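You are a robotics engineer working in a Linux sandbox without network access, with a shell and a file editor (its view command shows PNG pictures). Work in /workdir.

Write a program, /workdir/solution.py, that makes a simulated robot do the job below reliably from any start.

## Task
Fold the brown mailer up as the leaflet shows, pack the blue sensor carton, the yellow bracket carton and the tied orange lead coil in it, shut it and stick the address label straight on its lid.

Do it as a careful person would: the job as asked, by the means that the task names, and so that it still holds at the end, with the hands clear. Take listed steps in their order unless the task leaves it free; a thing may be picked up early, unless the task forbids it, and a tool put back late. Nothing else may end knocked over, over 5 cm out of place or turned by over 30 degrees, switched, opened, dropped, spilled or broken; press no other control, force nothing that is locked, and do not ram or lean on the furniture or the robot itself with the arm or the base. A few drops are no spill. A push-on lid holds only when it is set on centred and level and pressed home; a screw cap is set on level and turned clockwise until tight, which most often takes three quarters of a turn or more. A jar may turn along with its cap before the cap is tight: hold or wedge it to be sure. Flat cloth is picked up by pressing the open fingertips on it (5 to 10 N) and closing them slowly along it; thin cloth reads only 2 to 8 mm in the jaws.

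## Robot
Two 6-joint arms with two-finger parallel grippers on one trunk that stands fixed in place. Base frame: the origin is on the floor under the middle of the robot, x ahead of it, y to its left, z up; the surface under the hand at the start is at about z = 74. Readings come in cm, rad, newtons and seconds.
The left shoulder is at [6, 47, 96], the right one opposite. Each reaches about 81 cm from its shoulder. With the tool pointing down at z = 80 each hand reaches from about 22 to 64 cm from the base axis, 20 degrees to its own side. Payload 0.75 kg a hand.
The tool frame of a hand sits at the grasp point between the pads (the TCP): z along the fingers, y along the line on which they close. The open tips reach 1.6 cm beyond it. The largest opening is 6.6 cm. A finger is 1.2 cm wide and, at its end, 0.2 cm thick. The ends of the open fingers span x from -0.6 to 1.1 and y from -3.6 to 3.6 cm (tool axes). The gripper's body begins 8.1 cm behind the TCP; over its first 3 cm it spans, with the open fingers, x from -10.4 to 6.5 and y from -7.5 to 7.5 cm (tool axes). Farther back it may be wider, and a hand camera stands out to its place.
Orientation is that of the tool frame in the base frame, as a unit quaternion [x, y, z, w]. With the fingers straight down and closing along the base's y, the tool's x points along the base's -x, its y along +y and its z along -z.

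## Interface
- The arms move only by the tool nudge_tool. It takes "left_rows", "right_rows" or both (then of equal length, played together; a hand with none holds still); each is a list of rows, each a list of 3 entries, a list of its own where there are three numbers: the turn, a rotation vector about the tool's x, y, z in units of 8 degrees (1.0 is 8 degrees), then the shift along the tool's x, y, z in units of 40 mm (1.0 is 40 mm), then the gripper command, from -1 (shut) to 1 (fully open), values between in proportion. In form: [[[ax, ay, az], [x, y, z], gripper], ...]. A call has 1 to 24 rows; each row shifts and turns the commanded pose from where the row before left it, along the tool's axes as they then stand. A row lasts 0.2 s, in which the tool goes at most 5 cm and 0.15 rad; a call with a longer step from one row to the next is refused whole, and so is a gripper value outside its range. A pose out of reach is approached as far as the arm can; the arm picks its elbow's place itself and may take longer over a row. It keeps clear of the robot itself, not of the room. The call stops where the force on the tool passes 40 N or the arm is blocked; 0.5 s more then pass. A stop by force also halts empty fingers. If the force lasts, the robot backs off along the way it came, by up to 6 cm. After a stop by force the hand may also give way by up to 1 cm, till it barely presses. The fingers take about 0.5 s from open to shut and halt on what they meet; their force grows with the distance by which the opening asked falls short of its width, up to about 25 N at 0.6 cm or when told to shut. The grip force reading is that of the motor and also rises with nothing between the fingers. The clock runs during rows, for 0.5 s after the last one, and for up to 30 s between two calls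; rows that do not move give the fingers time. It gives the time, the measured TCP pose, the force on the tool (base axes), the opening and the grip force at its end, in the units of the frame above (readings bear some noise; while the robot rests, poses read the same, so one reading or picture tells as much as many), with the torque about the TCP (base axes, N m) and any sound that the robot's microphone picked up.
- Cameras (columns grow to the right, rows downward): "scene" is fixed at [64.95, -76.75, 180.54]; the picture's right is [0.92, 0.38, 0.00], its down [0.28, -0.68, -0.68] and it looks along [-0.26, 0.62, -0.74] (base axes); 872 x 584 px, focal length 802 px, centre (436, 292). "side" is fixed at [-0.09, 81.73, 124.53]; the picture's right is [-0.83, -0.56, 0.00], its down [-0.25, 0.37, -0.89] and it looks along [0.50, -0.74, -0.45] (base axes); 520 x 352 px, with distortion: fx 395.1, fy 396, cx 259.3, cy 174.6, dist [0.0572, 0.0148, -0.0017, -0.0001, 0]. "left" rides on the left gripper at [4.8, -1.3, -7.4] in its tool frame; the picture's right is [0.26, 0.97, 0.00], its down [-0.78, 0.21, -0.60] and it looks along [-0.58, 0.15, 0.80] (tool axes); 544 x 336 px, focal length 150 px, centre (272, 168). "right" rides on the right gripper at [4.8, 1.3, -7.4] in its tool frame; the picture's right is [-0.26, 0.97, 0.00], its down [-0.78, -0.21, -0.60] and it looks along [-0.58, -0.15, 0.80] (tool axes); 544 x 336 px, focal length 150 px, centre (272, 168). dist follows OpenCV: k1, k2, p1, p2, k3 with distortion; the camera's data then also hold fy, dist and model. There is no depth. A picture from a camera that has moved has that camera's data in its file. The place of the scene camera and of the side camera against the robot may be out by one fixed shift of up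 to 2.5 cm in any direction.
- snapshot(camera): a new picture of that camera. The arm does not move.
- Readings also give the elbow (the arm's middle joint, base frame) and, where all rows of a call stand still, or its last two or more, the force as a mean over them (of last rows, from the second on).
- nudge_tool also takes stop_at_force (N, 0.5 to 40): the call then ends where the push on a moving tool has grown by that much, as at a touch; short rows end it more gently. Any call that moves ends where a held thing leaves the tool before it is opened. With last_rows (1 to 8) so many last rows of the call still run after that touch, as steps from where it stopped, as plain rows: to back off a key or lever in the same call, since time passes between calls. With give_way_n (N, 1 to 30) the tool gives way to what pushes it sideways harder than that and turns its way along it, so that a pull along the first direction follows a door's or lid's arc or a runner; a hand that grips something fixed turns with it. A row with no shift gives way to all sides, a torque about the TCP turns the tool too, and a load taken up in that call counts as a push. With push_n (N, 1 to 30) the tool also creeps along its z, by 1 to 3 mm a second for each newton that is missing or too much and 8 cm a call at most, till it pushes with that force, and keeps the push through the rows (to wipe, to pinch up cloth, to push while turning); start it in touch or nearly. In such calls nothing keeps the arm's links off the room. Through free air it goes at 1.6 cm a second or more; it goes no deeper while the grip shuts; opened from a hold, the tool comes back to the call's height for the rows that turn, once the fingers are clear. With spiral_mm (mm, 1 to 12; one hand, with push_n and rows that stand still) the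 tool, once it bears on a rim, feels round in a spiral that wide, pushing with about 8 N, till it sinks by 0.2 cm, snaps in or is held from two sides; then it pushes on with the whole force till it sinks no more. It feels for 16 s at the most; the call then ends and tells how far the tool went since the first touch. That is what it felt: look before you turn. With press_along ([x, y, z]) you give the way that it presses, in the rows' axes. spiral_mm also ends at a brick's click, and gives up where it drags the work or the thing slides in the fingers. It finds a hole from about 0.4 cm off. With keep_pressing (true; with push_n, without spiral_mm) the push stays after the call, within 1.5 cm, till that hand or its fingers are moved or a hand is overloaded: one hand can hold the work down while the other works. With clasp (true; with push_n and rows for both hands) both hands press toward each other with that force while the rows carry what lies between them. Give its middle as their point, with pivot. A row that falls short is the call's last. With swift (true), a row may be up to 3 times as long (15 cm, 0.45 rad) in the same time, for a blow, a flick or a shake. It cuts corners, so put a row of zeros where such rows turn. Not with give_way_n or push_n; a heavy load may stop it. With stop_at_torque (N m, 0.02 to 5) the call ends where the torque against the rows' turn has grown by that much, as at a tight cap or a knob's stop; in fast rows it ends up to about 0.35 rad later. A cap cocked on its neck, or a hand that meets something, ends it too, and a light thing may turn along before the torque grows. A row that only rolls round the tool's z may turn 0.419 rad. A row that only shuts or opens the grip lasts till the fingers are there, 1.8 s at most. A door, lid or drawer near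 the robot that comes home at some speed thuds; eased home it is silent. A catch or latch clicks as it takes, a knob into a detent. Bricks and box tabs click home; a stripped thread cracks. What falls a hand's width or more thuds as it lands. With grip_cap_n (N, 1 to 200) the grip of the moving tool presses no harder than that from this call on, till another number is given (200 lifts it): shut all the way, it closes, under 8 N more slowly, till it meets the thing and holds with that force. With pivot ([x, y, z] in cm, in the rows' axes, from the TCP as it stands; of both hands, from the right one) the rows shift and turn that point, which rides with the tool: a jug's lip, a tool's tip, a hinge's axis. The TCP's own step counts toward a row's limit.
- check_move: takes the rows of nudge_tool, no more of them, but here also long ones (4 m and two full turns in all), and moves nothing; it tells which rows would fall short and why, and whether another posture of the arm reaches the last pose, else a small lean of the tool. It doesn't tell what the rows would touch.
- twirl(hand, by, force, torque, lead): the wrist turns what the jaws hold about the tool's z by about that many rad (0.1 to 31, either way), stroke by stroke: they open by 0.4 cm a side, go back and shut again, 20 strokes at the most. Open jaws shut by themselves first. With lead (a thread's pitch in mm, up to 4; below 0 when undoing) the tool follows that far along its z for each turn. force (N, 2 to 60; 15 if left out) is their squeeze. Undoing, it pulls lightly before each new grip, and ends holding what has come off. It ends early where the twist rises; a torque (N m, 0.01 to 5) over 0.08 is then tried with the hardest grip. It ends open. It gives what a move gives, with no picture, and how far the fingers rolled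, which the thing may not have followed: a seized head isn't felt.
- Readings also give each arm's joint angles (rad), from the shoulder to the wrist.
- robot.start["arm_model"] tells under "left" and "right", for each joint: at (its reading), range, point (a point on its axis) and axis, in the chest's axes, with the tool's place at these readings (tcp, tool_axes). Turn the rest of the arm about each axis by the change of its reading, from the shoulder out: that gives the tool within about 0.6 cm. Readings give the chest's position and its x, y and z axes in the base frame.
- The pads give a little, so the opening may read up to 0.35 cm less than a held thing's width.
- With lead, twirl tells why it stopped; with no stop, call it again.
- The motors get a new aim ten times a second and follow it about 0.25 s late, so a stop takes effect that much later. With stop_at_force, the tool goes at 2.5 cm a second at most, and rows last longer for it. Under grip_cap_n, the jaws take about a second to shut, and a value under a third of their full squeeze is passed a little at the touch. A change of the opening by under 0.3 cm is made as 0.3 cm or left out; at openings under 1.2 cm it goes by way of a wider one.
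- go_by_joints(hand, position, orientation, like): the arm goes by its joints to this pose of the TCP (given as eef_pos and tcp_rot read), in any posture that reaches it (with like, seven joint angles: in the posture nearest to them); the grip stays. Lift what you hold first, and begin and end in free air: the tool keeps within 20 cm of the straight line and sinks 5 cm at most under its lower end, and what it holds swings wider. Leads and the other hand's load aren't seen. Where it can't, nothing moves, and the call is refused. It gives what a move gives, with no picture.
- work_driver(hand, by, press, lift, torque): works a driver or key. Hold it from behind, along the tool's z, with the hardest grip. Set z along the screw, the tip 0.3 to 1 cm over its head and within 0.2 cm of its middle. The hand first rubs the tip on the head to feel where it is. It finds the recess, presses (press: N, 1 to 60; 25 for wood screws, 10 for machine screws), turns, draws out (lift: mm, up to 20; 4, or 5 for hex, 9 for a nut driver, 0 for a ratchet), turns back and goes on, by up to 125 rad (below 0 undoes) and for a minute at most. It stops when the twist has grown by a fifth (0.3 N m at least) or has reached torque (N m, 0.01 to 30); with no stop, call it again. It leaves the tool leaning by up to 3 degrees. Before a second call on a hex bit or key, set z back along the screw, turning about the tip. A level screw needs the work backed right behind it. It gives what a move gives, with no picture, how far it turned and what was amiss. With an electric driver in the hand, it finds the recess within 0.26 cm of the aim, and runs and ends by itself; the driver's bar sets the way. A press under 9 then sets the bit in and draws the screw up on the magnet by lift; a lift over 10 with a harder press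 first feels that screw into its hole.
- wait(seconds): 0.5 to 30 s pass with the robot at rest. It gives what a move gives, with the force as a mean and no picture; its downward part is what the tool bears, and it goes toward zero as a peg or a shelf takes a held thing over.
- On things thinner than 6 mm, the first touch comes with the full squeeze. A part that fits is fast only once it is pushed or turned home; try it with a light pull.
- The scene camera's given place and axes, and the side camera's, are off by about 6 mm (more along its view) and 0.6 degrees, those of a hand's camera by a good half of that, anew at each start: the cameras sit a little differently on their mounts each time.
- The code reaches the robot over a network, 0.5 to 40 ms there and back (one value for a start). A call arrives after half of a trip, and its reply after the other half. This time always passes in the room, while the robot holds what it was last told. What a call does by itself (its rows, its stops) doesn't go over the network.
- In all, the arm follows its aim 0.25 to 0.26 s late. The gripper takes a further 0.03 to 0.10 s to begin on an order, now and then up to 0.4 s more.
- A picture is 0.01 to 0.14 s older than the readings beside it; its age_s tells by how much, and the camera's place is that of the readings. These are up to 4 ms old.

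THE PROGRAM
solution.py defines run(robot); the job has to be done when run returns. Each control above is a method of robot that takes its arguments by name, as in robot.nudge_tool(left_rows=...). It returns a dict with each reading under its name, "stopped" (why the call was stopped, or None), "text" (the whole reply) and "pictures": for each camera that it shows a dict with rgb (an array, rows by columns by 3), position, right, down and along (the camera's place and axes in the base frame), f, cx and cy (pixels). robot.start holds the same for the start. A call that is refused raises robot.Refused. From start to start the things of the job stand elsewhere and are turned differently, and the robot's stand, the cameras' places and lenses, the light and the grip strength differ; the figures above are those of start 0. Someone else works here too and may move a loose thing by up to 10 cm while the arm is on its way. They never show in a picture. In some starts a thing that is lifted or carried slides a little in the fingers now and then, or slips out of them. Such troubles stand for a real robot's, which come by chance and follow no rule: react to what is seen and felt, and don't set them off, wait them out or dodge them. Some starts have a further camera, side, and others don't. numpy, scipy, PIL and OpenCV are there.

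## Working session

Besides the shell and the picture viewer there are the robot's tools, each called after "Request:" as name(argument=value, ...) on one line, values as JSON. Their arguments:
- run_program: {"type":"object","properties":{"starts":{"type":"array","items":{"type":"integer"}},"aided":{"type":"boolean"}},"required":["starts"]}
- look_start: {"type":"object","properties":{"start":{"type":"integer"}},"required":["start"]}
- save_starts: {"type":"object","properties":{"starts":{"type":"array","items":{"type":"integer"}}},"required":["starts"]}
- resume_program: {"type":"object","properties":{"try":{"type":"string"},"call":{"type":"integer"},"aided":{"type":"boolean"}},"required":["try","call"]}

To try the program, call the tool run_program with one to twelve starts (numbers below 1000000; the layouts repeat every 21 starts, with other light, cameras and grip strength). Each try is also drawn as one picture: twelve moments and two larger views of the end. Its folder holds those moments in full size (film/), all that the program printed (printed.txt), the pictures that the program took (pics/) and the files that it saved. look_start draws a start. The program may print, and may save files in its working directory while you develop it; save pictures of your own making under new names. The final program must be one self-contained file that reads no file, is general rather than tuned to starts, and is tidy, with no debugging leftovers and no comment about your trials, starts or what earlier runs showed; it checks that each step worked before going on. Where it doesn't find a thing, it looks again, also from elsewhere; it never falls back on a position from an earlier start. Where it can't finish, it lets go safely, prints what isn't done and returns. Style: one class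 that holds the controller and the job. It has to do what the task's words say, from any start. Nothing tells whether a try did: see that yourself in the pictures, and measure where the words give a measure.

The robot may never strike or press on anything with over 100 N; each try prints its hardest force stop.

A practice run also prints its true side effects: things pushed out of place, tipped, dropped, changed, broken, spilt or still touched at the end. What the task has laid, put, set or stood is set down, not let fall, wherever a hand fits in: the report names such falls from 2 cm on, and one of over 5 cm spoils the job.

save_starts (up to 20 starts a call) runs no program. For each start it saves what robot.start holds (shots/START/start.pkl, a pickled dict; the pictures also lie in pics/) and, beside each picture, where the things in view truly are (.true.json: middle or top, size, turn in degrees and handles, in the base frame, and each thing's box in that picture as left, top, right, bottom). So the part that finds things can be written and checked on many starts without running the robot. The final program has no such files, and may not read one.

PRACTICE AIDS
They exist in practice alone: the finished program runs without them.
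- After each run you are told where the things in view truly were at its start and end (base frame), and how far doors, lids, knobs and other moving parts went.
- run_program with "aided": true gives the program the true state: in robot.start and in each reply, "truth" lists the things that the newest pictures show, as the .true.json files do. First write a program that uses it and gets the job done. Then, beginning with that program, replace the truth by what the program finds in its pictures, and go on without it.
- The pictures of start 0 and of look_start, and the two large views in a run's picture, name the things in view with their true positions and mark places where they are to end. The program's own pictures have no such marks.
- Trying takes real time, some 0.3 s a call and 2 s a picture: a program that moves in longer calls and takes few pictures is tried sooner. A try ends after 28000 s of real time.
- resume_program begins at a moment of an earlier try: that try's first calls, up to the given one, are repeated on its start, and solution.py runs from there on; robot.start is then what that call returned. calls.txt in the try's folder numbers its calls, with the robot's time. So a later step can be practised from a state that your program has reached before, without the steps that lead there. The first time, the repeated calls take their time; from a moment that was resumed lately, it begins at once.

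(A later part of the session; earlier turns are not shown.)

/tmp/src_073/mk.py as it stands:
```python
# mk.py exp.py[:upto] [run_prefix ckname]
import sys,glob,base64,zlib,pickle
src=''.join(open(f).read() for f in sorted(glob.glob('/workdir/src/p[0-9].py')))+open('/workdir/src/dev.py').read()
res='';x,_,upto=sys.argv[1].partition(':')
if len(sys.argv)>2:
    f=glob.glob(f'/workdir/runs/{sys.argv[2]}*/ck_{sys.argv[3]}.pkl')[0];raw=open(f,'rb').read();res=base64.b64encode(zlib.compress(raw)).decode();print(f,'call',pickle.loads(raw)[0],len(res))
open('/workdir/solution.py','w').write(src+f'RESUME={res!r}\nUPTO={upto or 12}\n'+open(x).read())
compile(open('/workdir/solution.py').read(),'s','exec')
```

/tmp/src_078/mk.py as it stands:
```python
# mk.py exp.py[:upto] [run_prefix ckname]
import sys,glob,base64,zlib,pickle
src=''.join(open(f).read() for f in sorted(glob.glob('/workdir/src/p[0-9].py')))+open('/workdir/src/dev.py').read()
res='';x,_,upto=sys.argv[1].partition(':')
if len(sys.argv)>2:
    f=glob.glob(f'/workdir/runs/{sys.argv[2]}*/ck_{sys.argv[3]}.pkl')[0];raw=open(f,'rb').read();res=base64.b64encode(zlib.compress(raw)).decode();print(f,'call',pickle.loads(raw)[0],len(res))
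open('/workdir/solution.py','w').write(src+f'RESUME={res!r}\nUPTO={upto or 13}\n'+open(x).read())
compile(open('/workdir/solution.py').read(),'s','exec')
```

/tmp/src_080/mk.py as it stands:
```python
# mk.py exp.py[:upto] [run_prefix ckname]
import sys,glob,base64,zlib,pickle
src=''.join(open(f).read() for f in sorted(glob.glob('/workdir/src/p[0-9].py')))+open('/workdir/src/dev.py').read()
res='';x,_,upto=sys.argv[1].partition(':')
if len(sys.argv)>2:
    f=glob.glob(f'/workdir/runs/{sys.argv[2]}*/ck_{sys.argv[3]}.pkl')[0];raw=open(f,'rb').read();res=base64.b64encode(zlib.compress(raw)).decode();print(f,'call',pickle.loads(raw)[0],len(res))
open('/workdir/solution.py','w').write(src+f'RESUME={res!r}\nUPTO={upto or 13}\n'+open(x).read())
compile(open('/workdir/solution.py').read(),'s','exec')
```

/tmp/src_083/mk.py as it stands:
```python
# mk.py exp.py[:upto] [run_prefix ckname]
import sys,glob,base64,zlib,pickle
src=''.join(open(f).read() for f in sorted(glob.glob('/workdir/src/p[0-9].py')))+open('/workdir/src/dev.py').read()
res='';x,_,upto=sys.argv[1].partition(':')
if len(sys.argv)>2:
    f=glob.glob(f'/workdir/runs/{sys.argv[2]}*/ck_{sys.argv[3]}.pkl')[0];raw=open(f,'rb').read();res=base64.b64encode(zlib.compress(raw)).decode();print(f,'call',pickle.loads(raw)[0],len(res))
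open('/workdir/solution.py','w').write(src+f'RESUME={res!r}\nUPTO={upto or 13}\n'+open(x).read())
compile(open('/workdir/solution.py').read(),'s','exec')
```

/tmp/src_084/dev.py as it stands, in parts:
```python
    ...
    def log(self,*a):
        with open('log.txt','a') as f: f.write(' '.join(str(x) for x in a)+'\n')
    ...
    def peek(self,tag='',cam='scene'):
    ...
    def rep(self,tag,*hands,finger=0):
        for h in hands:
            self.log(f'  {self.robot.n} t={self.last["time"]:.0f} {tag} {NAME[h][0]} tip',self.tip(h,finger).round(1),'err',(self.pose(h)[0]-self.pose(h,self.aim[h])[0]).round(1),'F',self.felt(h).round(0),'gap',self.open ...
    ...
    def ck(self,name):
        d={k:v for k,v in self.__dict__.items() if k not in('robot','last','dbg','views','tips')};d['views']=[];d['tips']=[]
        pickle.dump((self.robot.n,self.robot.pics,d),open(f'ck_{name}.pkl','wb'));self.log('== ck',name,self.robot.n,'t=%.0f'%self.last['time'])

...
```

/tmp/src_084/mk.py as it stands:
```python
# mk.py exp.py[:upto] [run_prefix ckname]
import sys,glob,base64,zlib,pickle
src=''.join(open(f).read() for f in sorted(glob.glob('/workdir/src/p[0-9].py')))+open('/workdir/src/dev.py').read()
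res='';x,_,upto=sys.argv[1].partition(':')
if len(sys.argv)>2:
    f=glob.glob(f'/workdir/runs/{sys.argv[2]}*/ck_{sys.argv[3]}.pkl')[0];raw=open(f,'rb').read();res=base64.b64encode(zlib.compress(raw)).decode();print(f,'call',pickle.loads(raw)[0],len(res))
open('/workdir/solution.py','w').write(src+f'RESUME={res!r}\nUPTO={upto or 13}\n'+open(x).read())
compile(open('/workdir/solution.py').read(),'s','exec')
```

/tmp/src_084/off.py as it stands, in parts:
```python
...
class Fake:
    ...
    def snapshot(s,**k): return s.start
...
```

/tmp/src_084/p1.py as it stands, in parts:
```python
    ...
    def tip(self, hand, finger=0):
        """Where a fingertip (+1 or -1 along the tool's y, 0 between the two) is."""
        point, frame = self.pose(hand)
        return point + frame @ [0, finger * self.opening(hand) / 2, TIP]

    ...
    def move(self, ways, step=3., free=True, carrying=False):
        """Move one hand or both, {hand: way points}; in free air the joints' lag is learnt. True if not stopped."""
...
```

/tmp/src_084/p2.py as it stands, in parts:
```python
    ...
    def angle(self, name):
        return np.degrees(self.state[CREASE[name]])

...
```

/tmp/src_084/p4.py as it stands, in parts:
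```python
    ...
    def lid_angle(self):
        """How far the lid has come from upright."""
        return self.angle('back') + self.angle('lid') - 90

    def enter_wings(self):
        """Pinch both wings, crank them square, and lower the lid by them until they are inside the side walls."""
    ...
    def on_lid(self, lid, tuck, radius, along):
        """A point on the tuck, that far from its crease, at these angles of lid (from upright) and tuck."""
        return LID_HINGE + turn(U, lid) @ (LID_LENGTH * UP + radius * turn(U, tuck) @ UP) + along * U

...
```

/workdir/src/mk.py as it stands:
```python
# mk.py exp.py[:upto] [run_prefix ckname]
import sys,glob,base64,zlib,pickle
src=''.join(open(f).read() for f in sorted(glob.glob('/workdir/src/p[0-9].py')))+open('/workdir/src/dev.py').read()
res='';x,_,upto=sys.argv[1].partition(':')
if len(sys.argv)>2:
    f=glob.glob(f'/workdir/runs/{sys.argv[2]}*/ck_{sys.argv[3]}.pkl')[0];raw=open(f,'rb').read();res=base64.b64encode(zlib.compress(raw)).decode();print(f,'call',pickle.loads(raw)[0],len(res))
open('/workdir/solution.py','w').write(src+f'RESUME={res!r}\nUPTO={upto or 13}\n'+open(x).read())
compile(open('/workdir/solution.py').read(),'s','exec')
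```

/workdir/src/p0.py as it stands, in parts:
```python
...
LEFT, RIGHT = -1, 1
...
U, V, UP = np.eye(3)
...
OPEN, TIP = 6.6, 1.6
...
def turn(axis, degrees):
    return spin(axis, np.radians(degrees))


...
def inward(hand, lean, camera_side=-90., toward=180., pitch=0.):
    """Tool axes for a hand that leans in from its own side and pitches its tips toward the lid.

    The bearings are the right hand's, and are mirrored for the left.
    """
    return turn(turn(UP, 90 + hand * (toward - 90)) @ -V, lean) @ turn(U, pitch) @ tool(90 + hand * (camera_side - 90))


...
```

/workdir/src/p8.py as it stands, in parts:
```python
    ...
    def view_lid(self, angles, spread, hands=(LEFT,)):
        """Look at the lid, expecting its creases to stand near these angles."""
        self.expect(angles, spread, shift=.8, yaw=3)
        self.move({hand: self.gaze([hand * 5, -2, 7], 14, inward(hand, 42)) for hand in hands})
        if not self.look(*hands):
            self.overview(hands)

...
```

```bash
cd /workdir; ls -d runs/086*; sed -n '/## 10/,$p' runs/086_start82*/log.txt | cut -c1-230 | head -120
```

```text
runs/086_start66
runs/086_start73
runs/086_start74
runs/086_start75
runs/086_start76
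runs/086_start77
runs/086_start78
runs/086_start79
runs/086_start80
runs/086_start82
## 10 crease the tuck
 look pic76 l ok 313 0.50 [ 39.6   3.3 -89.1] err [ 0.1  0.1 -0.1] front=89 back=90 fearL=90(90) bearL=90(90) outerL=90(90) ridgeL=80(82) innerL=99(97) fearR=90 bearR=90 outerR=90(90) ridgeR=80(80) innerR=99
 look pic77 r ok 355 0.50 [ 39.6   3.3 -89.1] err [ 0.1  0.1 -0.1] front=89 back=90 fearL=90(90) bearL=90(90) outerL=90(90) ridgeL=80(82) innerL=99(97) fearR=90 bearR=90 outerR=90(90) ridgeR=80(80) innerR=99
  408 t=686 tuck l tip [-0.9  5.3 18.8] err [ 0.1 -0.6 -1.1] F [2. 3. 0.] gap 0.19 24.0
  410 t=694 cranked l tip [-0.8  2.  16.8] err [ 0.2 -0.9 -0.5] F [ 1. -1. 13.] gap 0.22 24.2
 #411 pic78  TRUE [39.1, 3.2] -89.0  lid=6 tuck=78
== ck s11 414 t=700
## 11 shut the lid
  416 t=706 wings l tip [-11.2   5.7  13.2] err [ 0.  -0.  -0.6] F [ 2.  2. -0.] gap 0.19 24.0
  416 t=706 wings r tip [11.1  5.8 11.5] err [-0.1  0.  -0.1] F [-4.  5. -0.] gap 0.19 24.2
 #418 pic79 square TRUE [39.2, 3.0] -86.0  lid=-2 tuck=34 wingL=88 wingR=96
  419 t=714 lowered l tip [-8.4 -2.3  8.2] err [-0.3  0.1 -0.3] F [ 2. -0.  5.] gap 0.22 23.7
  419 t=714 lowered r tip [ 7.3 -0.4  7.3] err [-0.7  0.3  0.2] F [-0. -1.  2.] gap 0.22 23.5
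 look pic80 r ok 302 0.75 [ 39.9   4.  -87.1] err [ 0.1  0.6 -0.1] front=89(89) back=89 lid=54(50) tuck=32(34) fearL=90(90) bearL=90(90) outerL=90(90) ridgeL=80(82) innerL=99(97) wingL=90(89) fearR=90 bearR=90 outerR=90 ridgeR=80 
== ck lowered 422 t=722
  425 t=727 land r tip [7.5 1.2 5.9] err [0.  0.2 0.4] F [ 4. -0.  6.] gap 6.56 0.0
  426 t=729 pinned r tip [7.5 1.3 5.7] err [-0.1  0.  -0.1] F [ 1. -2. 17.] gap 5.35 0.0
 #429 pic83  TRUE [40.0, 4.4] -87.0  wingL=92 wingR=94
 look pic84 l ok 311 0.50 [ 40.1   4.4 -87. ] err [ 0.1  0.  -0. ] front=89(90) back=90(91) lid=52(50) tuck=32(34) fearL=90 bearL=90 outerL=90 ridgeL=80 innerL=99 wingL=90 fearR=90(90) bearR=90(90) outerR=90(90) ridgeR=80(93) inne
== ck wings 432 t=735
!!! stopped in row 14 (left hand): the held thing left the tool; the commanded pose is now the measured one []
  436 t=747 wedge l tip [-0.1 -5.   6.5] err [ 0.8 -0.9  0.7] F [-0. -4.  6.] gap 4.0 2.9
 #437 pic85  TRUE [40.8, 4.3] -90.0  lid=69 tuck=92 wingL=88 wingR=91
== ck entered 437 t=747
  439 t=752 down l tip [-0.1 -2.6  6.6] err [ 0.2 -0.1  0.3] F [1. 1. 3.] gap 6.02 0.6
 #442 pic88 down TRUE [41.8, 3.9] -92.0  lid=85 tuck=50 wingR=89
 look pic89 l ok 337 0.50 [ 41.5   3.9 -91.5] err [-0.   0.   0.5] front=89 back=90 lid=63 tuck=51 fearL=90 bearL=89 outerL=90(90) ridgeL=80(83) innerL=99(97) wingL=90(88) fearR=90(90) bearR=90(90) outerR=90(90) ridgeR=80(94) inne
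 look pic90 r ok 351 0.25 [ 41.7   4.1 -91.1] err [0.2 0.2 0.9] front=89 back=90 lid=63 tuck=51 fearL=90 bearL=89 outerL=90(90) ridgeL=80(83) innerL=99(97) wingL=90(88) fearR=90(90) bearR=90(90) outerR=90(90) ridgeR=80(94) innerR=
 #449 pic93  TRUE [41.5, 3.9] -92.0  wingL=88 wingR=88
 look pic94 r ok 317 0.50 [ 41.7   4.1 -91.1] err [0.2 0.2 0.9] front=89 back=90 lid=64 tuck=51 fearL=90 bearL=89 outerL=90(90) ridgeL=80(83) innerL=99(97) wingL=90(88) fearR=90(90) bearR=89(90) outerR=90(90) ridgeR=80(94) innerR=
== ck lowered 451 t=759
  454 t=764 land r tip [7.6 1.  5.8] err [0.  0.  0.3] F [ 2. -3.  3.] gap 6.59 0.1
  455 t=766 pinned r tip [7.6 1.1 5.7] err [-0.1  0.   0. ] F [-5. -0. 15.] gap 5.35 0.0
 #458 pic97  TRUE [41.6, 4.6] -92.0  lid=62 tuck=50 wingR=88
 look pic98 l ok 313 0.50 [ 41.7   4.7 -91.8] err [0.1 0.1 0.2] front=89(90) back=90(91) lid=64(62) tuck=48(50) fearL=90 bearL=89 outerL=90 ridgeL=80 innerL=99 wingL=90 fearR=90(90) bearR=89(90) outerR=90(90) ridgeR=80(94) innerR=
== ck wings 460 t=767
  463 t=777 wedge l tip [ 0.1 -5.1  6.5] err [ 1.  -1.   0.7] F [-1. -4.  7.] gap 4.08 3.9
 #464 pic99  TRUE [42.2, 4.3] -95.0  lid=68 tuck=94 wingL=88 wingR=88
== ck entered 464 t=777
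  466 t=782 down l tip [ 0.1 -2.6  6.6] err [ 0.3 -0.1  0.3] F [0. 1. 2.] gap 6.1 0.4
 #469 pic102 down TRUE [43.3, 3.8] -98.0  lid=85 tuck=54 wingR=89
 look pic103 l ok 344 0.50 [ 43.1   3.8 -97.7] err [0.  0.  0.3] front=89 back=90 lid=65 tuck=55 fearL=89 bearL=89 outerL=90(90) ridgeL=80(83) innerL=99(97) wingL=90(88) fearR=90(90) bearR=89(90) outerR=90(90) ridgeR=80(95) innerR
 look pic104 r ok 363 0.50 [ 43.2   3.9 -97.5] err [0.1 0.1 0.5] front=89 back=90 lid=65 tuck=55 fearL=89 bearL=89 outerL=90(90) ridgeL=80(83) innerL=99(97) wingL=90(88) fearR=90(90) bearR=89(90) outerR=90(90) ridgeR=80(95) innerR
 #476 pic107  TRUE [43.1, 3.8] -98.0  wingL=88 wingR=88
 look pic108 r ok 301 0.50 [ 43.3   3.9 -97.5] err [0.2 0.1 0.5] front=89 back=90 lid=66(64) tuck=55 fearL=89 bearL=89 outerL=90(90) ridgeL=80(83) innerL=99 wingL=90(88) fearR=90(90) bearR=89(90) outerR=90(90) ridgeR=80(95) innerR
== ck lowered 478 t=789
  481 t=794 land r tip [7.5 1.  5.8] err [ 0.  -0.   0.3] F [ 5. -3.  3.] gap 6.59 0.0
  482 t=796 pinned r tip [7.5 1.1 5.7] err [-0.2  0.   0.1] F [-3.  0. 17.] gap 5.37 0.1
 #485 pic111  TRUE [43.3, 4.5] -98.0  lid=64 tuck=54 wingR=88
 look pic112 l ok 318 0.50 [ 43.5   4.6 -97.8] err [0.2 0.1 0.2] front=89(91) back=90(91) lid=66(64) tuck=52(54) fearL=89 bearL=89 outerL=90 ridgeL=80 innerL=99 wingL=90 fearR=90(90) bearR=89(90) outerR=90(90) ridgeR=80(95) innerR
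== ck wings 487 t=797
  490 t=808 wedge l tip [ 0.2 -4.7  6.5] err [ 1.1 -0.6  0.8] F [-2. -7.  9.] gap 4.05 3.2
 #491 pic113  TRUE [44.2, 4.1] -102.0  lid=67 tuck=95 wingL=88 wingR=88
== ck entered 491 t=808
  493 t=813 down l tip [ 0.4 -2.2  6.5] err [0.4 0.  0.2] F [1. 3. 4.] gap 6.1 1.3
 #496 pic116 down TRUE [45.2, 3.2] -102.0  lid=86 tuck=52 wingR=89
 look pic117 l ok 341 0.50 [  45.1    3.4 -101.8] err [-0.   0.2  0.2] front=89 back=90 lid=67 tuck=53 fearL=89 bearL=89 outerL=90(90) ridgeL=80(83) innerL=99(97) wingL=90(88) fearR=90(90) bearR=89(90) outerR=90(90) ridgeR=80(95) 
 look pic118 r ok 358 0.50 [  45.2    3.4 -101.5] err [0.1 0.2 0.5] front=89 back=90 lid=67 tuck=53 fearL=89 bearL=89 outerL=90(90) ridgeL=80(83) innerL=99(97) wingL=90(88) fearR=89(90) bearR=89(90) outerR=90(90) ridgeR=80(95) inn
 #503 pic121  TRUE [45.1, 3.2] -102.0  wingL=88 wingR=88
  505 t=825 pressed l tip [ 0.5 -3.2  6.6] err [0.4 0.1 0.4] F [ 1.  1. 10.] gap 0.0 18.9
 look pic122 l ok 270 0.50 [  45.2    3.5 -102. ] err [ 0.2  0.3 -0. ] front=89 back=90 lid=92 tuck=89 fearL=89 bearL=89(90) outerL=90(90) ridgeL=80(83) innerL=99(97) wingL=90(88) fearR=89 bearR=89(90) outerR=90(90) ridgeR=80(95) 
== ck s12 508 t=830
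## 12 stick the label on
  label [ 43.03 -33.74  82.01] -11.9 0.02
  510 label found [[[42.8, -34.0, 81.5], -102.0, 0, [81.5, 81.6]]] F [-3.  3.  0.] gap 6.59 err [ 0.2  0.1 -0.2]
  label [ 42.84 -33.71  81.94] -12.0 0.03
  515 label pinched [[[42.8, -34.0, 81.5], -102.0, 0, [81.5, 81.6]]] F [-0.  1. -0.] gap 0.03 err [-0.2  0.1  0.1]
 look pic125 l ok 269 0.50 [  45.2    3.5 -102.1] err [ 0.2  0.3 -0.1] front=89 back=90(91) lid=93(67) tuck=89(44) fearL=89(90) bearL=89(90) outerL=90(90) ridgeL=80(83) innerL=99(97) wingL=90(88) fearR=89 bearR=89 outerR=90 ridgeR
== ck label 518 t=855
 look pic126 l ok 150 0.25 [  45.2    3.3 -101.9] err [0.2 0.1 0.1] front=89(91) back=90 lid=93(67) tuck=89(44) fearL=89 bearL=89 outerL=90 ridgeL=80(83) innerL=99 wingL=90(88) fearR=89(90) bearR=89 outerR=90(90) ridgeR=80(95) inn
  label [45.83  1.   83.92] -10.8 0.03
  522 label hover [[[45.8, 1.0, 84.0], -102.0, 31, [82.0, 86.0]]] F [ 2. -1.  1.] gap 0.0 err [-0.1  0.1 -0.2]
arm [-0.16 -6.55  2.87] 7.1446954685493305 [ 0.   -0.52 -1.11]
  523 label touch [[[45.8, 1.0, 84.0], -102.0, 31, [82.0, 86.0]]] F [ 8. -1.  3.] gap 0.0 err [-0.2  0.   0. ]
  524 label laid [[[45.8, 1.0, 84.0], -102.0, 31, [82.0, 86.0]]] F [ 6. -1.  5.] gap 0.0 err [-0.3  0.1  0.3]
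  527 t=879 land l tip [2.5 3.2 6.5] err [0.2 0.3 0.8] F [-0. -0.  7.] gap 0.0 18.8
  528 label pressed [[[45.8, 1.0, 84.0], -102.0, 31, [82.0, 86.0]]] F [4. 1. 0.] gap 0.0 err [-0.2  0.1 -0.1]
== ck pressed 528 t=880
  529 label opened [[[45.8, 1.0, 84.0], -102.0, 31, [82.0, 86.0]]] F [-6. -0. -3.] gap 2.54 err [ 0.2  0.1 -0.8]
 look pic127 l BAD 24 5.25 [  43.1    6.3 -101.9] err [ 0.6 -3.4  9.1] front=89 back=90(91) lid=93(74) tuck=89(44) fearL=89 bearL=89(90) outerL=90 ridgeL=80(83) innerL=99 wingL=90(88) fearR=89 bearR=89(90) outerR=90 ridgeR=80(95) 
  546 label end [[[42.4, 7.7, 81.5], -112.0, 15, [80.4, 82.6]]] F [-1.  0. -1.] gap 6.59 err [0.3 0.1 0.1]
EXC File "solution.py", line 1765, in experiment File "solution.py", line 1653, in stick_label raise RuntimeError('the label is not seen straight on the lid') RuntimeError: the label is not seen straight on the lid
end t=927 calls 546
```

```bash
cd /workdir; for r in runs/08[0-6]*; do if [ -f $r/log.txt ]; then echo $r; sed -n '/## 11/,/## 12/p' $r/log.txt | grep -E "wedge|TRUE|!!!" | cut -c1-170 | sed -n '1,6p'; fi; done | head -150
```

```text
runs/080_start29
 #406 pic83 square TRUE [39.1, 3.6] -90.0  tuck=33 wingL=92 wingR=92
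 #416 pic87  TRUE [40.2, 4.0] -88.0  wingL=94 wingR=97
  422 t=725 wedge l tip [-0.9 -4.1  5.8] err [ 0.2 -0.2 -0. ] F [ 1. -1.  4.] gap 3.78 2.2
 #423 pic89  TRUE [40.2, 3.9] -88.0  lid=70 tuck=113 wingL=88 wingR=100
 #428 pic92 down TRUE [40.0, 4.0] -89.0  lid=90 tuck=90 wingR=89
 #435 pic97  TRUE [40.0, 4.1] -89.0  wingL=89 wingR=89
runs/080_start3
 #410 pic85 square TRUE [40.3, 3.5] -87.0 tilt 1 tuck=33 wingL=92 wingR=94
 #420 pic89  TRUE [41.1, 4.0] -87.0  wingL=94 wingR=95
  426 t=728 wedge l tip [-0.7 -4.1  6. ] err [ 0.3 -0.1  0.2] F [-0. -3.  5.] gap 3.92 1.4
 #427 pic91  TRUE [41.2, 3.9] -88.0  lid=70 tuck=117 wingL=88 wingR=98
 #430 pic92 down TRUE [41.1, 4.2] -88.0  lid=90 tuck=90 wingL=89 wingR=89
 #437 pic97  TRUE [41.0, 4.4] -88.0  wingL=89 wingR=89
runs/080_start30
 #386 pic80 square TRUE [38.9, 1.9] -90.0 tilt 1 lid=-3 tuck=34 wingL=92 wingR=92
 #396 pic84  TRUE [39.3, 2.0] -91.0 tilt 1 wingL=96 wingR=96
  402 t=718 wedge l tip [-0.4 -4.1  6.3] err [ 0.6 -0.1  0.5] F [-1. -2.  5.] gap 3.98 2.2
 #403 pic86  TRUE [39.4, 1.9] -91.0  lid=66 tuck=117 wingL=88 wingR=98
 #406 pic87 down TRUE [39.2, 1.8] -91.0  lid=86 tuck=94 wingL=89 wingR=89
 #413 pic92  TRUE [39.2, 1.8] -91.0  wingL=89 wingR=89
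runs/080_start31
 #402 pic82 square TRUE [39.3, 3.1] -88.0  tuck=31 wingL=92 wingR=94
 #413 pic86  TRUE [39.9, 3.6] -90.0  wingL=94 wingR=97
  419 t=738 wedge l tip [-0.7 -4.2  5.8] err [ 0.3 -0.3 -0.1] F [-1. -2.  4.] gap 3.76 1.3
 #420 pic88  TRUE [40.0, 3.6] -90.0  lid=72 tuck=115 wingL=88 wingR=101
 #425 pic91 down TRUE [40.0, 3.6] -91.0  lid=91 tuck=88 wingR=89
 #432 pic96  TRUE [39.9, 3.7] -91.0  wingL=89 wingR=89
runs/080_start32
 #410 pic85 square TRUE [39.1, 4.3] -88.0  tuck=30 wingL=89 wingR=96
 #420 pic89  TRUE [39.5, 4.8] -92.0  wingL=94 wingR=90
  426 t=742 wedge l tip [-0.8 -4.1  5.7] err [ 0.2 -0.2 -0.1] F [ 2. -1.  5.] gap 3.84 3.4
 #427 pic91  TRUE [39.6, 4.8] -92.0  lid=72 tuck=114 wingL=88 wingR=88
 #430 pic92 down TRUE [39.5, 4.7] -94.0  lid=91 tuck=88 wingL=89 wingR=89
 #437 pic97  TRUE [39.5, 4.8] -94.0  wingL=89 wingR=89
runs/080_start33
runs/080_start34
 #365 pic77 square TRUE [39.4, 2.8] -89.0  tuck=36 wingL=91 wingR=92
 #375 pic81  TRUE [40.4, 3.3] -90.0  wingL=94 wingR=91
  381 t=681 wedge l tip [-0.4 -4.2  6.3] err [ 0.6 -0.2  0.5] F [ 0. -2.  4.] gap 3.93 2.0
 #382 pic83  TRUE [41.2, 3.2] -93.0  lid=68 tuck=106 wingL=88 wingR=89
 #387 pic86 down TRUE [41.0, 3.2] -94.0  lid=88 tuck=92 wingR=89
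 #394 pic91  TRUE [41.0, 3.2] -94.0  wingL=89 wingR=89
runs/080_start35
 #351 pic73 square TRUE [39.3, 2.8] -88.0 tilt 1 tuck=35 wingL=91 wingR=93
 #361 pic77  TRUE [40.2, 3.7] -89.0  wingL=93 wingR=90
  367 t=659 wedge l tip [-0.8 -4.2  5.9] err [ 0.2 -0.3  0.1] F [-0. -2.  4.] gap 3.78 1.3
 #368 pic79  TRUE [40.5, 3.6] -90.0  lid=71 tuck=111 wingL=88 wingR=89
 #371 pic80 down TRUE [40.3, 3.6] -91.0  lid=89 tuck=90 wingL=89 wingR=89
 #378 pic85  TRUE [40.3, 3.7] -91.0  wingL=89 wingR=89
runs/080_start37
runs/080_start38
 #356 pic75 square TRUE [39.7, 3.2] -87.0 tilt 1 tuck=34 wingL=90 wingR=95
 #366 pic79  TRUE [40.8, 4.2] -88.0  wingL=93 wingR=91
  372 t=660 wedge l tip [-0.8 -4.3  5.8] err [ 0.3 -0.3 -0. ] F [ 1. -2.  4.] gap 3.78 1.0
 #373 pic81  TRUE [40.9, 4.2] -88.0  lid=71 tuck=116 wingL=88 wingR=89
 #378 pic84 down TRUE [40.9, 4.3] -89.0  lid=91 tuck=88 wingR=89
 #385 pic89  TRUE [40.9, 4.3] -89.0  wingL=89 wingR=89
runs/081_start21
 #383 pic80 square TRUE [39.5, 3.6] -89.0  tuck=34 wingL=91 wingR=93
 #394 pic84  TRUE [40.4, 4.3] -88.0  wingL=93 wingR=96
  400 t=705 wedge l tip [-0.9 -4.6  5.8] err [ 0.1 -0.6 -0. ] F [ 2. -0.  4.] gap 3.75 2.2
 #401 pic86  TRUE [40.5, 4.3] -88.0  lid=71 tuck=110 wingL=88 wingR=99
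 #404 pic87 down TRUE [40.2, 4.5] -89.0  lid=91 tuck=88 wingL=89 wingR=89
 #411 pic92  TRUE [39.9, 4.8] -89.0  wingL=89 wingR=89
runs/081_start22
runs/081_start23
 #391 pic78 square TRUE [40.0, 3.7] -88.0  tuck=32 wingL=91 wingR=94
 #402 pic82  TRUE [41.2, 4.3] -88.0  wingL=94 wingR=94
  408 t=717 wedge l tip [-0.8 -4.   5.8] err [ 0.2 -0.   0. ] F [-1. -2.  3.] gap 3.91 1.4
 #409 pic84  TRUE [41.4, 4.3] -89.0  lid=70 tuck=115 wingL=88 wingR=95
 #414 pic87 down TRUE [41.6, 4.4] -89.0  lid=88 tuck=92 wingR=89
 #421 pic92  TRUE [41.6, 4.6] -89.0  wingL=89 wingR=89
runs/081_start32
 #398 pic82 square TRUE [40.0, 2.6] -86.0  tuck=30 wingL=89 wingR=96
 #408 pic86  TRUE [40.6, 3.5] -90.0  wingL=94 wingR=90
  414 t=727 wedge l tip [-0.7 -4.2  5.9] err [ 0.3 -0.2  0.1] F [ 2. -1.  5.] gap 3.96 1.9
 #415 pic88  TRUE [40.8, 3.4] -91.0  lid=70 tuck=112 wingL=88 wingR=89
 #418 pic89 down TRUE [40.9, 3.5] -91.0  lid=88 tuck=91 wingL=89 wingR=89
 #425 pic94  TRUE [40.8, 3.6] -91.0  wingL=89 wingR=89
runs/081_start33
 #379 pic79 square TRUE [39.6, 3.3] -89.0 tilt 1 lid=-2 tuck=34 wingL=93 wingR=91
 #389 pic83  TRUE [40.7, 3.4] -89.0  wingL=95 wingR=90
  395 t=716 wedge l tip [-0.6 -3.9  6.2] err [0.4 0.  0.4] F [-0. -1.  2.] gap 3.92 1.5
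 #396 pic85  TRUE [41.8, 3.0] -93.0  lid=70 tuck=104 wingL=88 wingR=89
 #401 pic88 down TRUE [41.4, 2.8] -94.0  lid=86 tuck=94 wingR=89
 #408 pic93  TRUE [41.4, 2.9] -94.0  wingL=89 wingR=89
runs/081_start36
 #428 pic87 square TRUE [39.6, 3.3] -87.0  tuck=33 wingL=92 wingR=93
 #439 pic91  TRUE [40.5, 4.0] -87.0  wingL=93 wingR=93
  445 t=778 wedge l tip [-0.7 -4.1  5.9] err [ 0.3 -0.2  0. ] F [-1. -3.  4.] gap 3.77 2.6
 #446 pic93  TRUE [40.6, 4.0] -87.0  lid=72 tuck=116 wingL=88 wingR=92
 #449 pic94 down TRUE [40.6, 4.0] -88.0  lid=91 tuck=89 wingL=89 wingR=89
 #456 pic99  TRUE [40.6, 4.1] -88.0  wingL=89 wingR=89
runs/081_start37
 #408 pic85 square TRUE [40.1, 3.5] -93.0  tuck=33 wingL=95 wingR=90
 #418 pic89  TRUE [41.1, 3.6] -91.0 tilt 1 wingL=95 wingR=97
  424 t=749 wedge l tip [-0.8 -3.7  6.4] err [0.2 0.2 0.6] F [-2. -3.  8.] gap 3.87 4.2
 #425 pic91  TRUE [41.1, 3.5] -92.0  lid=64 tuck=119 wingL=88 wingR=97
 #428 pic92 down TRUE [41.2, 3.7] -92.0  lid=87 tuck=92 wingL=89 wingR=89
 #435 pic97  TRUE [41.2, 3.7] -92.0  wingL=89 wingR=89
runs/081_start39
 #406 pic83 square TRUE [40.7, 3.1] -90.0  tuck=34 wingL=93 wingR=92
 #416 pic87  TRUE [41.5, 3.3] -88.0  wingL=94 wingR=98
  422 t=754 wedge l tip [-0.8 -4.3  6. ] err [ 0.2 -0.3  0.2] F [ 1. -2.  4.] gap 3.94 1.9
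 #423 pic89  TRUE [41.6, 3.3] -89.0  lid=68 tuck=110 wingL=88 wingR=102
 #428 pic92 down TRUE [41.5, 3.3] -89.0  lid=88 tuck=92 wingR=89
 #435 pic97  TRUE [41.5, 3.4] -89.0  wingL=89 wingR=89
runs/081_start40
 #409 pic82 square TRUE [39.9, 3.3] -90.0  tuck=32 wingL=91 wingR=93
 #420 pic86  TRUE [41.5, 3.9] -88.0  wingL=93 wingR=96
  426 t=753 wedge l tip [-0.7 -4.3  6.2] err [ 0.3 -0.3  0.4] F [-0. -3.  4.] gap 3.91 0.9
 #427 pic88  TRUE [41.9, 3.9] -90.0  lid=68 tuck=110 wingL=88 wingR=97
 #430 pic89 down TRUE [42.0, 4.2] -90.0  lid=85 tuck=94 wingL=89 wingR=89
 #437 pic94  TRUE [42.0, 4.3] -90.0  wingL=89 wingR=89
runs/081_start41
 #365 pic75 square TRUE [39.9, 2.4] -87.0 tilt 1 tuck=32 wingL=90 wingR=93
 #376 pic79  TRUE [40.6, 3.1] -91.0 tilt 1 wingL=95 wingR=91
  382 t=693 wedge l tip [-0.5 -4.   6.2] err [ 0.5 -0.   0.4] F [ 0. -3.  4.] gap 3.84 1.2
 #383 pic81  TRUE [40.6, 3.0] -91.0  lid=68 tuck=119 wingL=88 wingR=91
 #386 pic82 down TRUE [40.8, 2.8] -92.0  lid=84 tuck=95 wingL=89 wingR=89
 #393 pic87  TRUE [40.7, 2.8] -92.0  wingL=89 wingR=89
runs/082_start1
runs/083_start42
 #396 pic77 square TRUE [40.1, 3.7] -91.0 tilt 1 lid=-2 tuck=34 wingL=94 wingR=90
 #406 pic81  TRUE [40.9, 3.8] -89.0 tilt 1 wingL=95 wingR=92
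  412 t=714 wedge l tip [-0.6 -4.1  6.1] err [ 0.4 -0.1  0.3] F [ 1. -2.  4.] gap 3.92 0.8
 #413 pic83  TRUE [41.2, 3.7] -90.0  lid=67 tuck=114 wingL=88 wingR=92
 #416 pic84 down TRUE [41.4, 3.7] -89.0  lid=86 tuck=94 wingL=89 wingR=89
 #423 pic89  TRUE [41.4, 3.8] -89.0  wingL=89 wingR=89
runs/083_start43
 #375 pic78 square TRUE [39.5, 4.0] -89.0  tuck=33 wingL=92 wingR=91
 #386 pic82  TRUE [41.4, 5.0] -85.0  wingL=91 wingR=94
  392 t=709 wedge l tip [-1.  -3.8  5.7] err [ 0.   0.1 -0.1] F [ 1. -0.  4.] gap 3.77 2.7
 #393 pic84  TRUE [41.7, 5.0] -86.0  lid=70 tuck=119 wingL=88 wingR=94
 #398 pic87 down TRUE [41.8, 5.2] -86.0  lid=91 tuck=88 wingR=89
 #405 pic92  TRUE [41.7, 5.4] -87.0  wingL=89 wingR=89
runs/083_start44
 #389 pic78 square TRUE [39.7, 3.7] -91.0 tilt 1 lid=-2 tuck=36 wingL=94 wingR=90
 #400 pic82  TRUE [40.5, 3.9] -89.0  wingL=94 wingR=94
  406 t=715 wedge l tip [-0.9 -4.   6.1] err [ 0.2 -0.   0.3] F [ 0. -3.  5.] gap 3.92 1.6
 #407 pic84  TRUE [40.9, 3.9] -90.0  lid=68 tuck=113 wingL=88 wingR=93
 #410 pic85 down TRUE [40.8, 4.1] -91.0  lid=86 tuck=93 wingL=89 wingR=89
 #417 pic90  TRUE [40.8, 4.2] -91.0  wingL=89 wingR=89
runs/083_start45
 #477 pic92 square TRUE [38.7, 4.0] -88.0  tuck=28 wingL=92 wingR=94
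 #487 pic96  TRUE [39.6, 4.2] -88.0  wingL=95 wingR=99
  493 t=829 wedge l tip [-0.6 -4.8  5.7] err [ 0.3 -0.8 -0.1] F [ 0. -3.  4.] gap 3.75 1.2
 #494 pic98  TRUE [39.7, 4.2] -89.0  lid=73 tuck=108 wingL=88 wingR=104
 #499 pic101 down TRUE [39.6, 4.3] -88.0  lid=92 tuck=88 wingR=89
```

```bash
cd /workdir/src; cat > xw.py <<'EOF'
def experiment(b):
    b.quiet=1;hand=LEFT
    b.enter_wings()
    b.view_lid({name: b.angle(name) for name in ('lid', 'tuck')}, 5)
    b.ck('wings')
    start=b.lid_angle()
    def wedge(lid, tuck, gap, radius=3.6, **way):
        frame = turn(U, lid - np.interp(tuck, (30, 120), (45, 29))) @ inward(hand, 0, 0)
        return dict(way, p=b.on_lid(lid, tuck, radius, hand), finger=hand, gap=gap, R=frame)
    def r(t):
        b.rep(t,hand,finger=hand);b.log('      inner',b.tip(hand,-hand).round(1));b.robot.snapshot(camera='left');b.peek()
    b.move({hand: [dict(wedge(start, 30, OPEN), p=b.on_lid(start, 0, 5, hand) + 4 * UP), wedge(start, 15, OPEN)]}, step=2);r('in')
    for tuck, gap in zip(range(30, 121, 15), (OPEN, OPEN, OPEN, 6.3, 5.6, 4.8, 3.9)):
        b.move({hand: [wedge(start, tuck, gap)]},step=.5, free=False);r('w%d'%tuck)
    for lid in np.linspace(start, 72, 5)[1:]:
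        b.move({hand: [wedge(lid, 120, 3.9, rows=3)]}, free=False);r('l%d'%lid)
EOF
python3 mk.py xw.py 086_start82 s11
```

```text
/workdir/runs/086_start82/ck_s11.pkl call 414 28232
```

Request:
resume_program(try="086_start82", call=414, aided=true)

```text
start 82: the program ran to its end; ended at 755 s after 55 calls; force stops 0; side effects: pk box lid is still touched; pk box flap is still touched; pk box right dust is still touched; pk box right roll is still touched; picture: runs/088_start82/film.png
truly, at the start (base frame, cm): brown mailer middle [42.2, -5.2, 74.1], turned 49.0 degrees; blue sensor carton middle [68.8, 41.1, 74.9], turned 21.0 degrees; brown mailer inside top [41.9, -4.9, 74.3], turned 49.0 degrees; yellow bracket carton middle [67.5, 26.2, 74.9], turned -79.0 degrees; tied orange lead coil middle [46.2, 22.8, 74.8], turned -129.0 degrees; address label middle [42.8, -34.0, 81.5], turned -102.0 degrees; brown mailer left outer wall middle [34.2, -14.4, 74.1], turned to -0.0 degrees (shut 90.0, open 0.0); brown mailer left back ear middle [28.3, -8.3, 74.1], turned to 0.0 degrees (shut 90.0, open 0.0); brown mailer left wall top middle [32.1, -16.9, 74.1], turned to 0.0 degrees (shut 90.0, open 0.0); brown mailer back wall middle [35.8, 0.4, 74.1], turned to -0.0 degrees (shut 90.0, open 0.0); brown mailer left inner wall middle [30.0, -19.3, 74.1], turned to 0.0 degrees (shut 90.0, open 0.0); brown mailer left front ear middle [41.1, -19.4, 74.1], turned to -0.0 degrees (shut 90.0, open 0.0); brown mailer left lid wing middle [22.6, -1.8, 74.1], turned to 0.0 degrees (shut 90.0, open 0.0); brown mailer front wall middle [48.7, -10.8, 74.1], turned to 0.0 degrees (shut 90.0, open 0.0); brown mailer lid middle [29.4, 5.9, 74.1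], turned to -0.0 degrees (shut 90.0, open 0.0); brown mailer right back ear middle [43.4, 9.0, 74.1], turned to 0.0 degrees (shut 90.0, open 0.0)
truly, at the end (base frame, cm): brown mailer middle [40.9, 4.1, 74.1], turned -90.0 degrees; blue sensor carton middle [42.1, 9.3, 75.2], turned -3.0 degrees; brown mailer inside top [41.3, 4.1, 74.3], turned -90.0 degrees; yellow bracket carton middle [42.6, 4.9, 75.2], turned -4.0 degrees; tied orange lead coil middle [39.3, -0.4, 75.1], turned -64.0 degrees; address label middle [42.8, -34.0, 81.5], turned -102.0 degrees; brown mailer tuck flap middle [35.5, 4.1, 81.5], turned to 92.6 degrees (shut 90.0, open 0.0); brown mailer right lid wing middle [40.6, -3.9, 80.0], turned to 93.9 degrees (shut 90.0, open 0.0); brown mailer right wall top middle [41.0, -4.9, 79.9], turned to 93.5 degrees (shut 90.0, open 0.0); brown mailer right inner wall middle [41.0, -4.5, 77.1], turned to 85.7 degrees (shut 90.0, open 0.0); brown mailer lid middle [41.4, 4.1, 81.9], turned to 68.8 degrees (shut 90.0, open 0.0); brown mailer right outer wall middle [41.0, -5.2, 77.1], turned to 89.5 degrees (shut 90.0, open 0.0); brown mailer front wall middle [35.3, 4.1, 77.0], turned to 90.4 degrees (shut 90.0, open 0.0); brown mailer right back ear middle [44.1, -4.9, 76.9], turned to 89.5 degrees (shut 90.0, open 0.0); brown mailer right front ear middle [37.8, -4.9, 76.9], turned to 89.5 degrees (shut 90.0, open 0.0); brown mailer left lid wing middle [40.5, 12.4, 80.0], turned to 88.3 degrees (shut 90.0, open 0.0)
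truly, parts that move: brown mailer left outer wall turns from 90 (shut) to 0 (open) degrees: -0 at the start, -0.1 to 90.4 on the way, 89.6 at the end; brown mailer left back ear turns from 90 (shut) to 0 (open) degrees: 0 at the start, -72.8 to 145.3 on the way, 89.5 at the end; brown mailer left wall top turns from 90 (shut) to 0 (open) degrees: 0 at the start, -0.4 to 98.8 on the way, 82.5 at the end; brown mailer back wall turns from 90 (shut) to 0 (open) degrees: -0 at the start, -0.1 to 160.9 on the way, 91.3 at the end; brown mailer left inner wall turns from 90 (shut) to 0 (open) degrees: 0 at the start, 0 to 110.8 on the way, 96.7 at the end; brown mailer left front ear turns from 90 (shut) to 0 (open) degrees: -0 at the start, -38.7 to 146.8 on the way, 89.5 at the end; brown mailer left lid wing turns from 90 (shut) to 0 (open) degrees: 0 at the start, -0.1 to 92.1 on the way, 88.3 at the end; brown mailer front wall turns from 90 (shut) to 0 (open) degrees: 0 at the start, 0 to 148.3 on the way, 90.4 at the end
```

```bash
cd /workdir; cut -c1-150 runs/088_start82/log.txt; ls runs/088_start82/pics | head -80 | grep -v json | tr '\n' ' '; cat sheet.py
```

```text
  416 t=706 wings l tip [-11.2   5.6  13.4] err [ 0.  -0.2 -0.4] F [-0. -0. -0.] gap 0.19 24.3
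  416 t=706 wings r tip [11.1  5.8 11.5] err [-0.1  0.  -0.1] F [-4.  6. -1.] gap 0.19 23.9
 #418 pic79 square TRUE [39.2, 3.0] -86.0  tuck=33 wingL=88 wingR=96
  419 t=714 lowered l tip [-8.3 -2.3  8.2] err [-0.2  0.1 -0.3] F [ 2. -2.  6.] gap 0.22 23.9
  419 t=714 lowered r tip [ 7.4 -0.3  7.3] err [-0.7  0.4  0.2] F [ 0. -1.  2.] gap 0.22 23.9
 look pic80 r ok 289 0.50 [ 40.    3.9 -87.6] err [0.2 0.6 0.4] front=89(89) back=89 lid=54(51) tuck=32(33) fearL=90(90) bearL=90(90) outerL=90(90) ri
== ck lowered 422 t=721
  425 t=727 land r tip [7.4 1.3 5.9] err [-0.1  0.3  0.4] F [2. 0. 4.] gap 6.53 0.1
  426 t=728 pinned r tip [7.4 1.3 5.7] err [-0.1  0.  -0.2] F [-1. -1. 14.] gap 5.02 0.0
 #429 pic83  TRUE [40.2, 4.3] -87.0  wingL=92 wingR=94
 look pic84 l ok 302 0.50 [ 40.3   4.4 -86.7] err [0.1 0.1 0.3] front=89(90) back=90(91) lid=54(51) tuck=32(34) fearL=90 bearL=90 outerL=90 ridgeL=80 
== ck wings 432 t=735
  433 t=739 in l tip [-1.4 -7.1 13. ] err [-0.3 -0.6 -0.9] F [-0.  0.  2.] gap 6.59 0.1
      inner [-1.3 -0.6 13.9]
 #435 pic86  TRUE [40.2, 4.3] -87.0  lid=51 tuck=34 wingL=88 wingR=94
  436 t=740 w30 l tip [-1.3 -7.2 12.1] err [-0.3 -0.5 -0.9] F [0. 0. 2.] gap 6.59 0.2
      inner [-1.3 -0.7 13. ]
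 #438 pic88  TRUE [40.2, 4.3] -87.0  lid=52 tuck=42 wingL=88 wingR=94
  439 t=741 w45 l tip [-1.3 -7.4 11.2] err [-0.2 -0.7 -0.9] F [5. 4. 1.] gap 6.59 0.1
      inner [-1.2 -0.9 12.3]
 #441 pic90  TRUE [40.2, 4.3] -87.0  lid=52 tuck=51 wingL=88 wingR=94
  442 t=742 w60 l tip [-1.1 -7.3 10.4] err [-0.1 -0.9 -0.8] F [4. 1. 1.] gap 6.59 0.1
      inner [-1.1 -0.9 11.8]
 #444 pic92  TRUE [40.2, 4.3] -87.0  lid=54 tuck=59 wingL=88 wingR=94
  445 t=744 w75 l tip [-1.2 -7.1  9.3] err [-0.2 -1.1 -1. ] F [-1. -2.  2.] gap 6.32 0.3
      inner [-1.1 -1.  11. ]
 #447 pic94  TRUE [40.2, 4.3] -87.0  lid=56 tuck=69 wingL=88 wingR=94
  448 t=745 w90 l tip [-1.1 -6.5  8.7] err [-0.1 -1.1 -1. ] F [ 0. -2.  4.] gap 5.67 0.9
      inner [-1.1 -1.1 10.4]
 #450 pic96  TRUE [40.2, 4.3] -87.0  lid=56 tuck=81 wingL=88 wingR=94
  451 t=747 w105 l tip [-1.1 -5.8  8.1] err [-0.1 -1.3 -1.1] F [ 0. -3.  2.] gap 4.81 0.5
      inner [-1.1 -1.3  9.8]
 #453 pic98  TRUE [40.2, 4.3] -87.0  lid=60 tuck=89 wingL=88 wingR=94
!!! stopped in row 2 (left hand): the held thing left the tool; the commanded pose is now the measured one []
  455 t=749 w120 l tip [-0.8 -5.   8.4] err [ 0.2 -1.5 -0.6] F [-4. -4.  1.] gap 3.75 1.3
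      inner [-0.8 -1.6  9.9]
 #457 pic100  TRUE [40.7, 4.3] -89.0  lid=62 tuck=88 wingL=88 wingR=94
  458 t=750 l57 l tip [-0.6 -4.8  8. ] err [ 0.4 -0.9 -0.2] F [ 1. -1.  2.] gap 4.05 0.7
      inner [-0.6 -1.2  9.9]
 #460 pic102  TRUE [40.9, 4.2] -89.0  lid=64 tuck=91 wingL=88 wingR=93
  461 t=752 l62 l tip [-0.4 -4.8  7.8] err [ 0.5 -0.8  0.4] F [-2. -3.  4.] gap 4.05 0.6
      inner [-0.5 -1.4 10. ]
 #463 pic104  TRUE [40.9, 4.2] -90.0  lid=65 tuck=91 wingL=88 wingR=93
  464 t=753 l67 l tip [-0.2 -5.   7.1] err [ 0.7 -0.9  0.5] F [-0. -3.  4.] gap 4.08 1.1
      inner [-0.3 -1.8  9.6]
 #466 pic106  TRUE [40.9, 4.2] -90.0  lid=66 tuck=92 wingL=88 wingR=94
  467 t=754 l72 l tip [-0.2 -5.   6.5] err [ 0.7 -0.9  0.6] F [ 1. -3.  5.] gap 3.92 2.9
      inner [-0.3 -2.1  9.1]
 #469 pic108  TRUE [40.9, 4.1] -90.0  lid=69 tuck=93 wingL=88 wingR=94
end t=754 calls 469
468_scene.png 472_right.png 477_scene.png 478_left.png 479_right.png 482_left.png 484_left.png 485_scene.png 487_left.png 488_scene.png 490_left.png 491_scene.png 493_left.png 494_scene.png 496_left.png 497_scene.png 499_left.png 500_scene.png 502_left.png 503_scene.png 506_left.png 507_scene.png 509_left.png 510_scene.png 512_left.png 513_scene.png 515_left.png 516_scene.png 518_left.png 519_scene.png import sys,glob,cv2,numpy as np
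# sheet.py run cam cols scale [crop x0,y0,x1,y1 | -] [from to]
import os
if os.path.exists('/workdir/v/s.png'): os.remove('/workdir/v/s.png')
run,cam,cols,sc=sys.argv[1],sys.argv[2],int(sys.argv[3]),float(sys.argv[4])
d=sorted(glob.glob(f'/workdir/runs/*'))[-1] if run=='last' else glob.glob(f'/workdir/runs/{run}*')[0]
fs=[f for f in sorted(glob.glob(d+'/pics/*.png')) if any(f.endswith('_'+c+'.png') for c in cam.split(','))]
num=lambda f:int(f.split('/')[-1].split('_')[0])
fs.sort(key=num)
if len(sys.argv)>6:
    if sys.argv[6][0]=='p':
        al=sorted([f for f in glob.glob(d+'/pics/*.png') if num(f)>0],key=num);a,b=map(int,sys.argv[6][1:].split('-'));fs=[f for f in al[a-1:b] if f in fs]
    elif sys.argv[6][0]=='-': fs=fs[int(sys.argv[6]):int(sys.argv[7]) if len(sys.argv)>7 else None]
    elif ',' in sys.argv[6]: fs=[f for f in fs if num(f) in map(int,sys.argv[6].split(','))]
    else: fs=[f for f in fs if int(sys.argv[6])<=num(f)<=(int(sys.argv[7]) if len(sys.argv)>7 else 1e9)]
else: fs=[f for f in fs if num(f)>0]
ims=[]
for f in fs:
    im=cv2.imread(f)
    if len(sys.argv)>5 and sys.argv[5]!='-':
        x0,y0,x1,y1=map(int,sys.argv[5].split(','));im=im[y0:y1,x0:x1]
    im=cv2.resize(im,None,fx=sc,fy=sc,interpolation=cv2.INTER_AREA if sc<1 else cv2.INTER_CUBIC)
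    if ims and im.shape!=ims[0].shape: im=cv2.resize(im,ims[0].shape[1::-1],interpolation=cv2.INTER_AREA)
    im=(255*(im/255.)**0.8).astype('u1')
    cv2.putText(im,f.split('/')[-1][:-4],(3,13),0,.45,(0,255,255),1);ims.append(im)
while len(ims)%cols: ims.append(ims[0]*0)
cv2.imwrite('/workdir/v/s.png',np.vstack([np.hstack(ims[i:i+cols]) for i in range(0,len(ims),cols)]))
print(d,len(fs))
```

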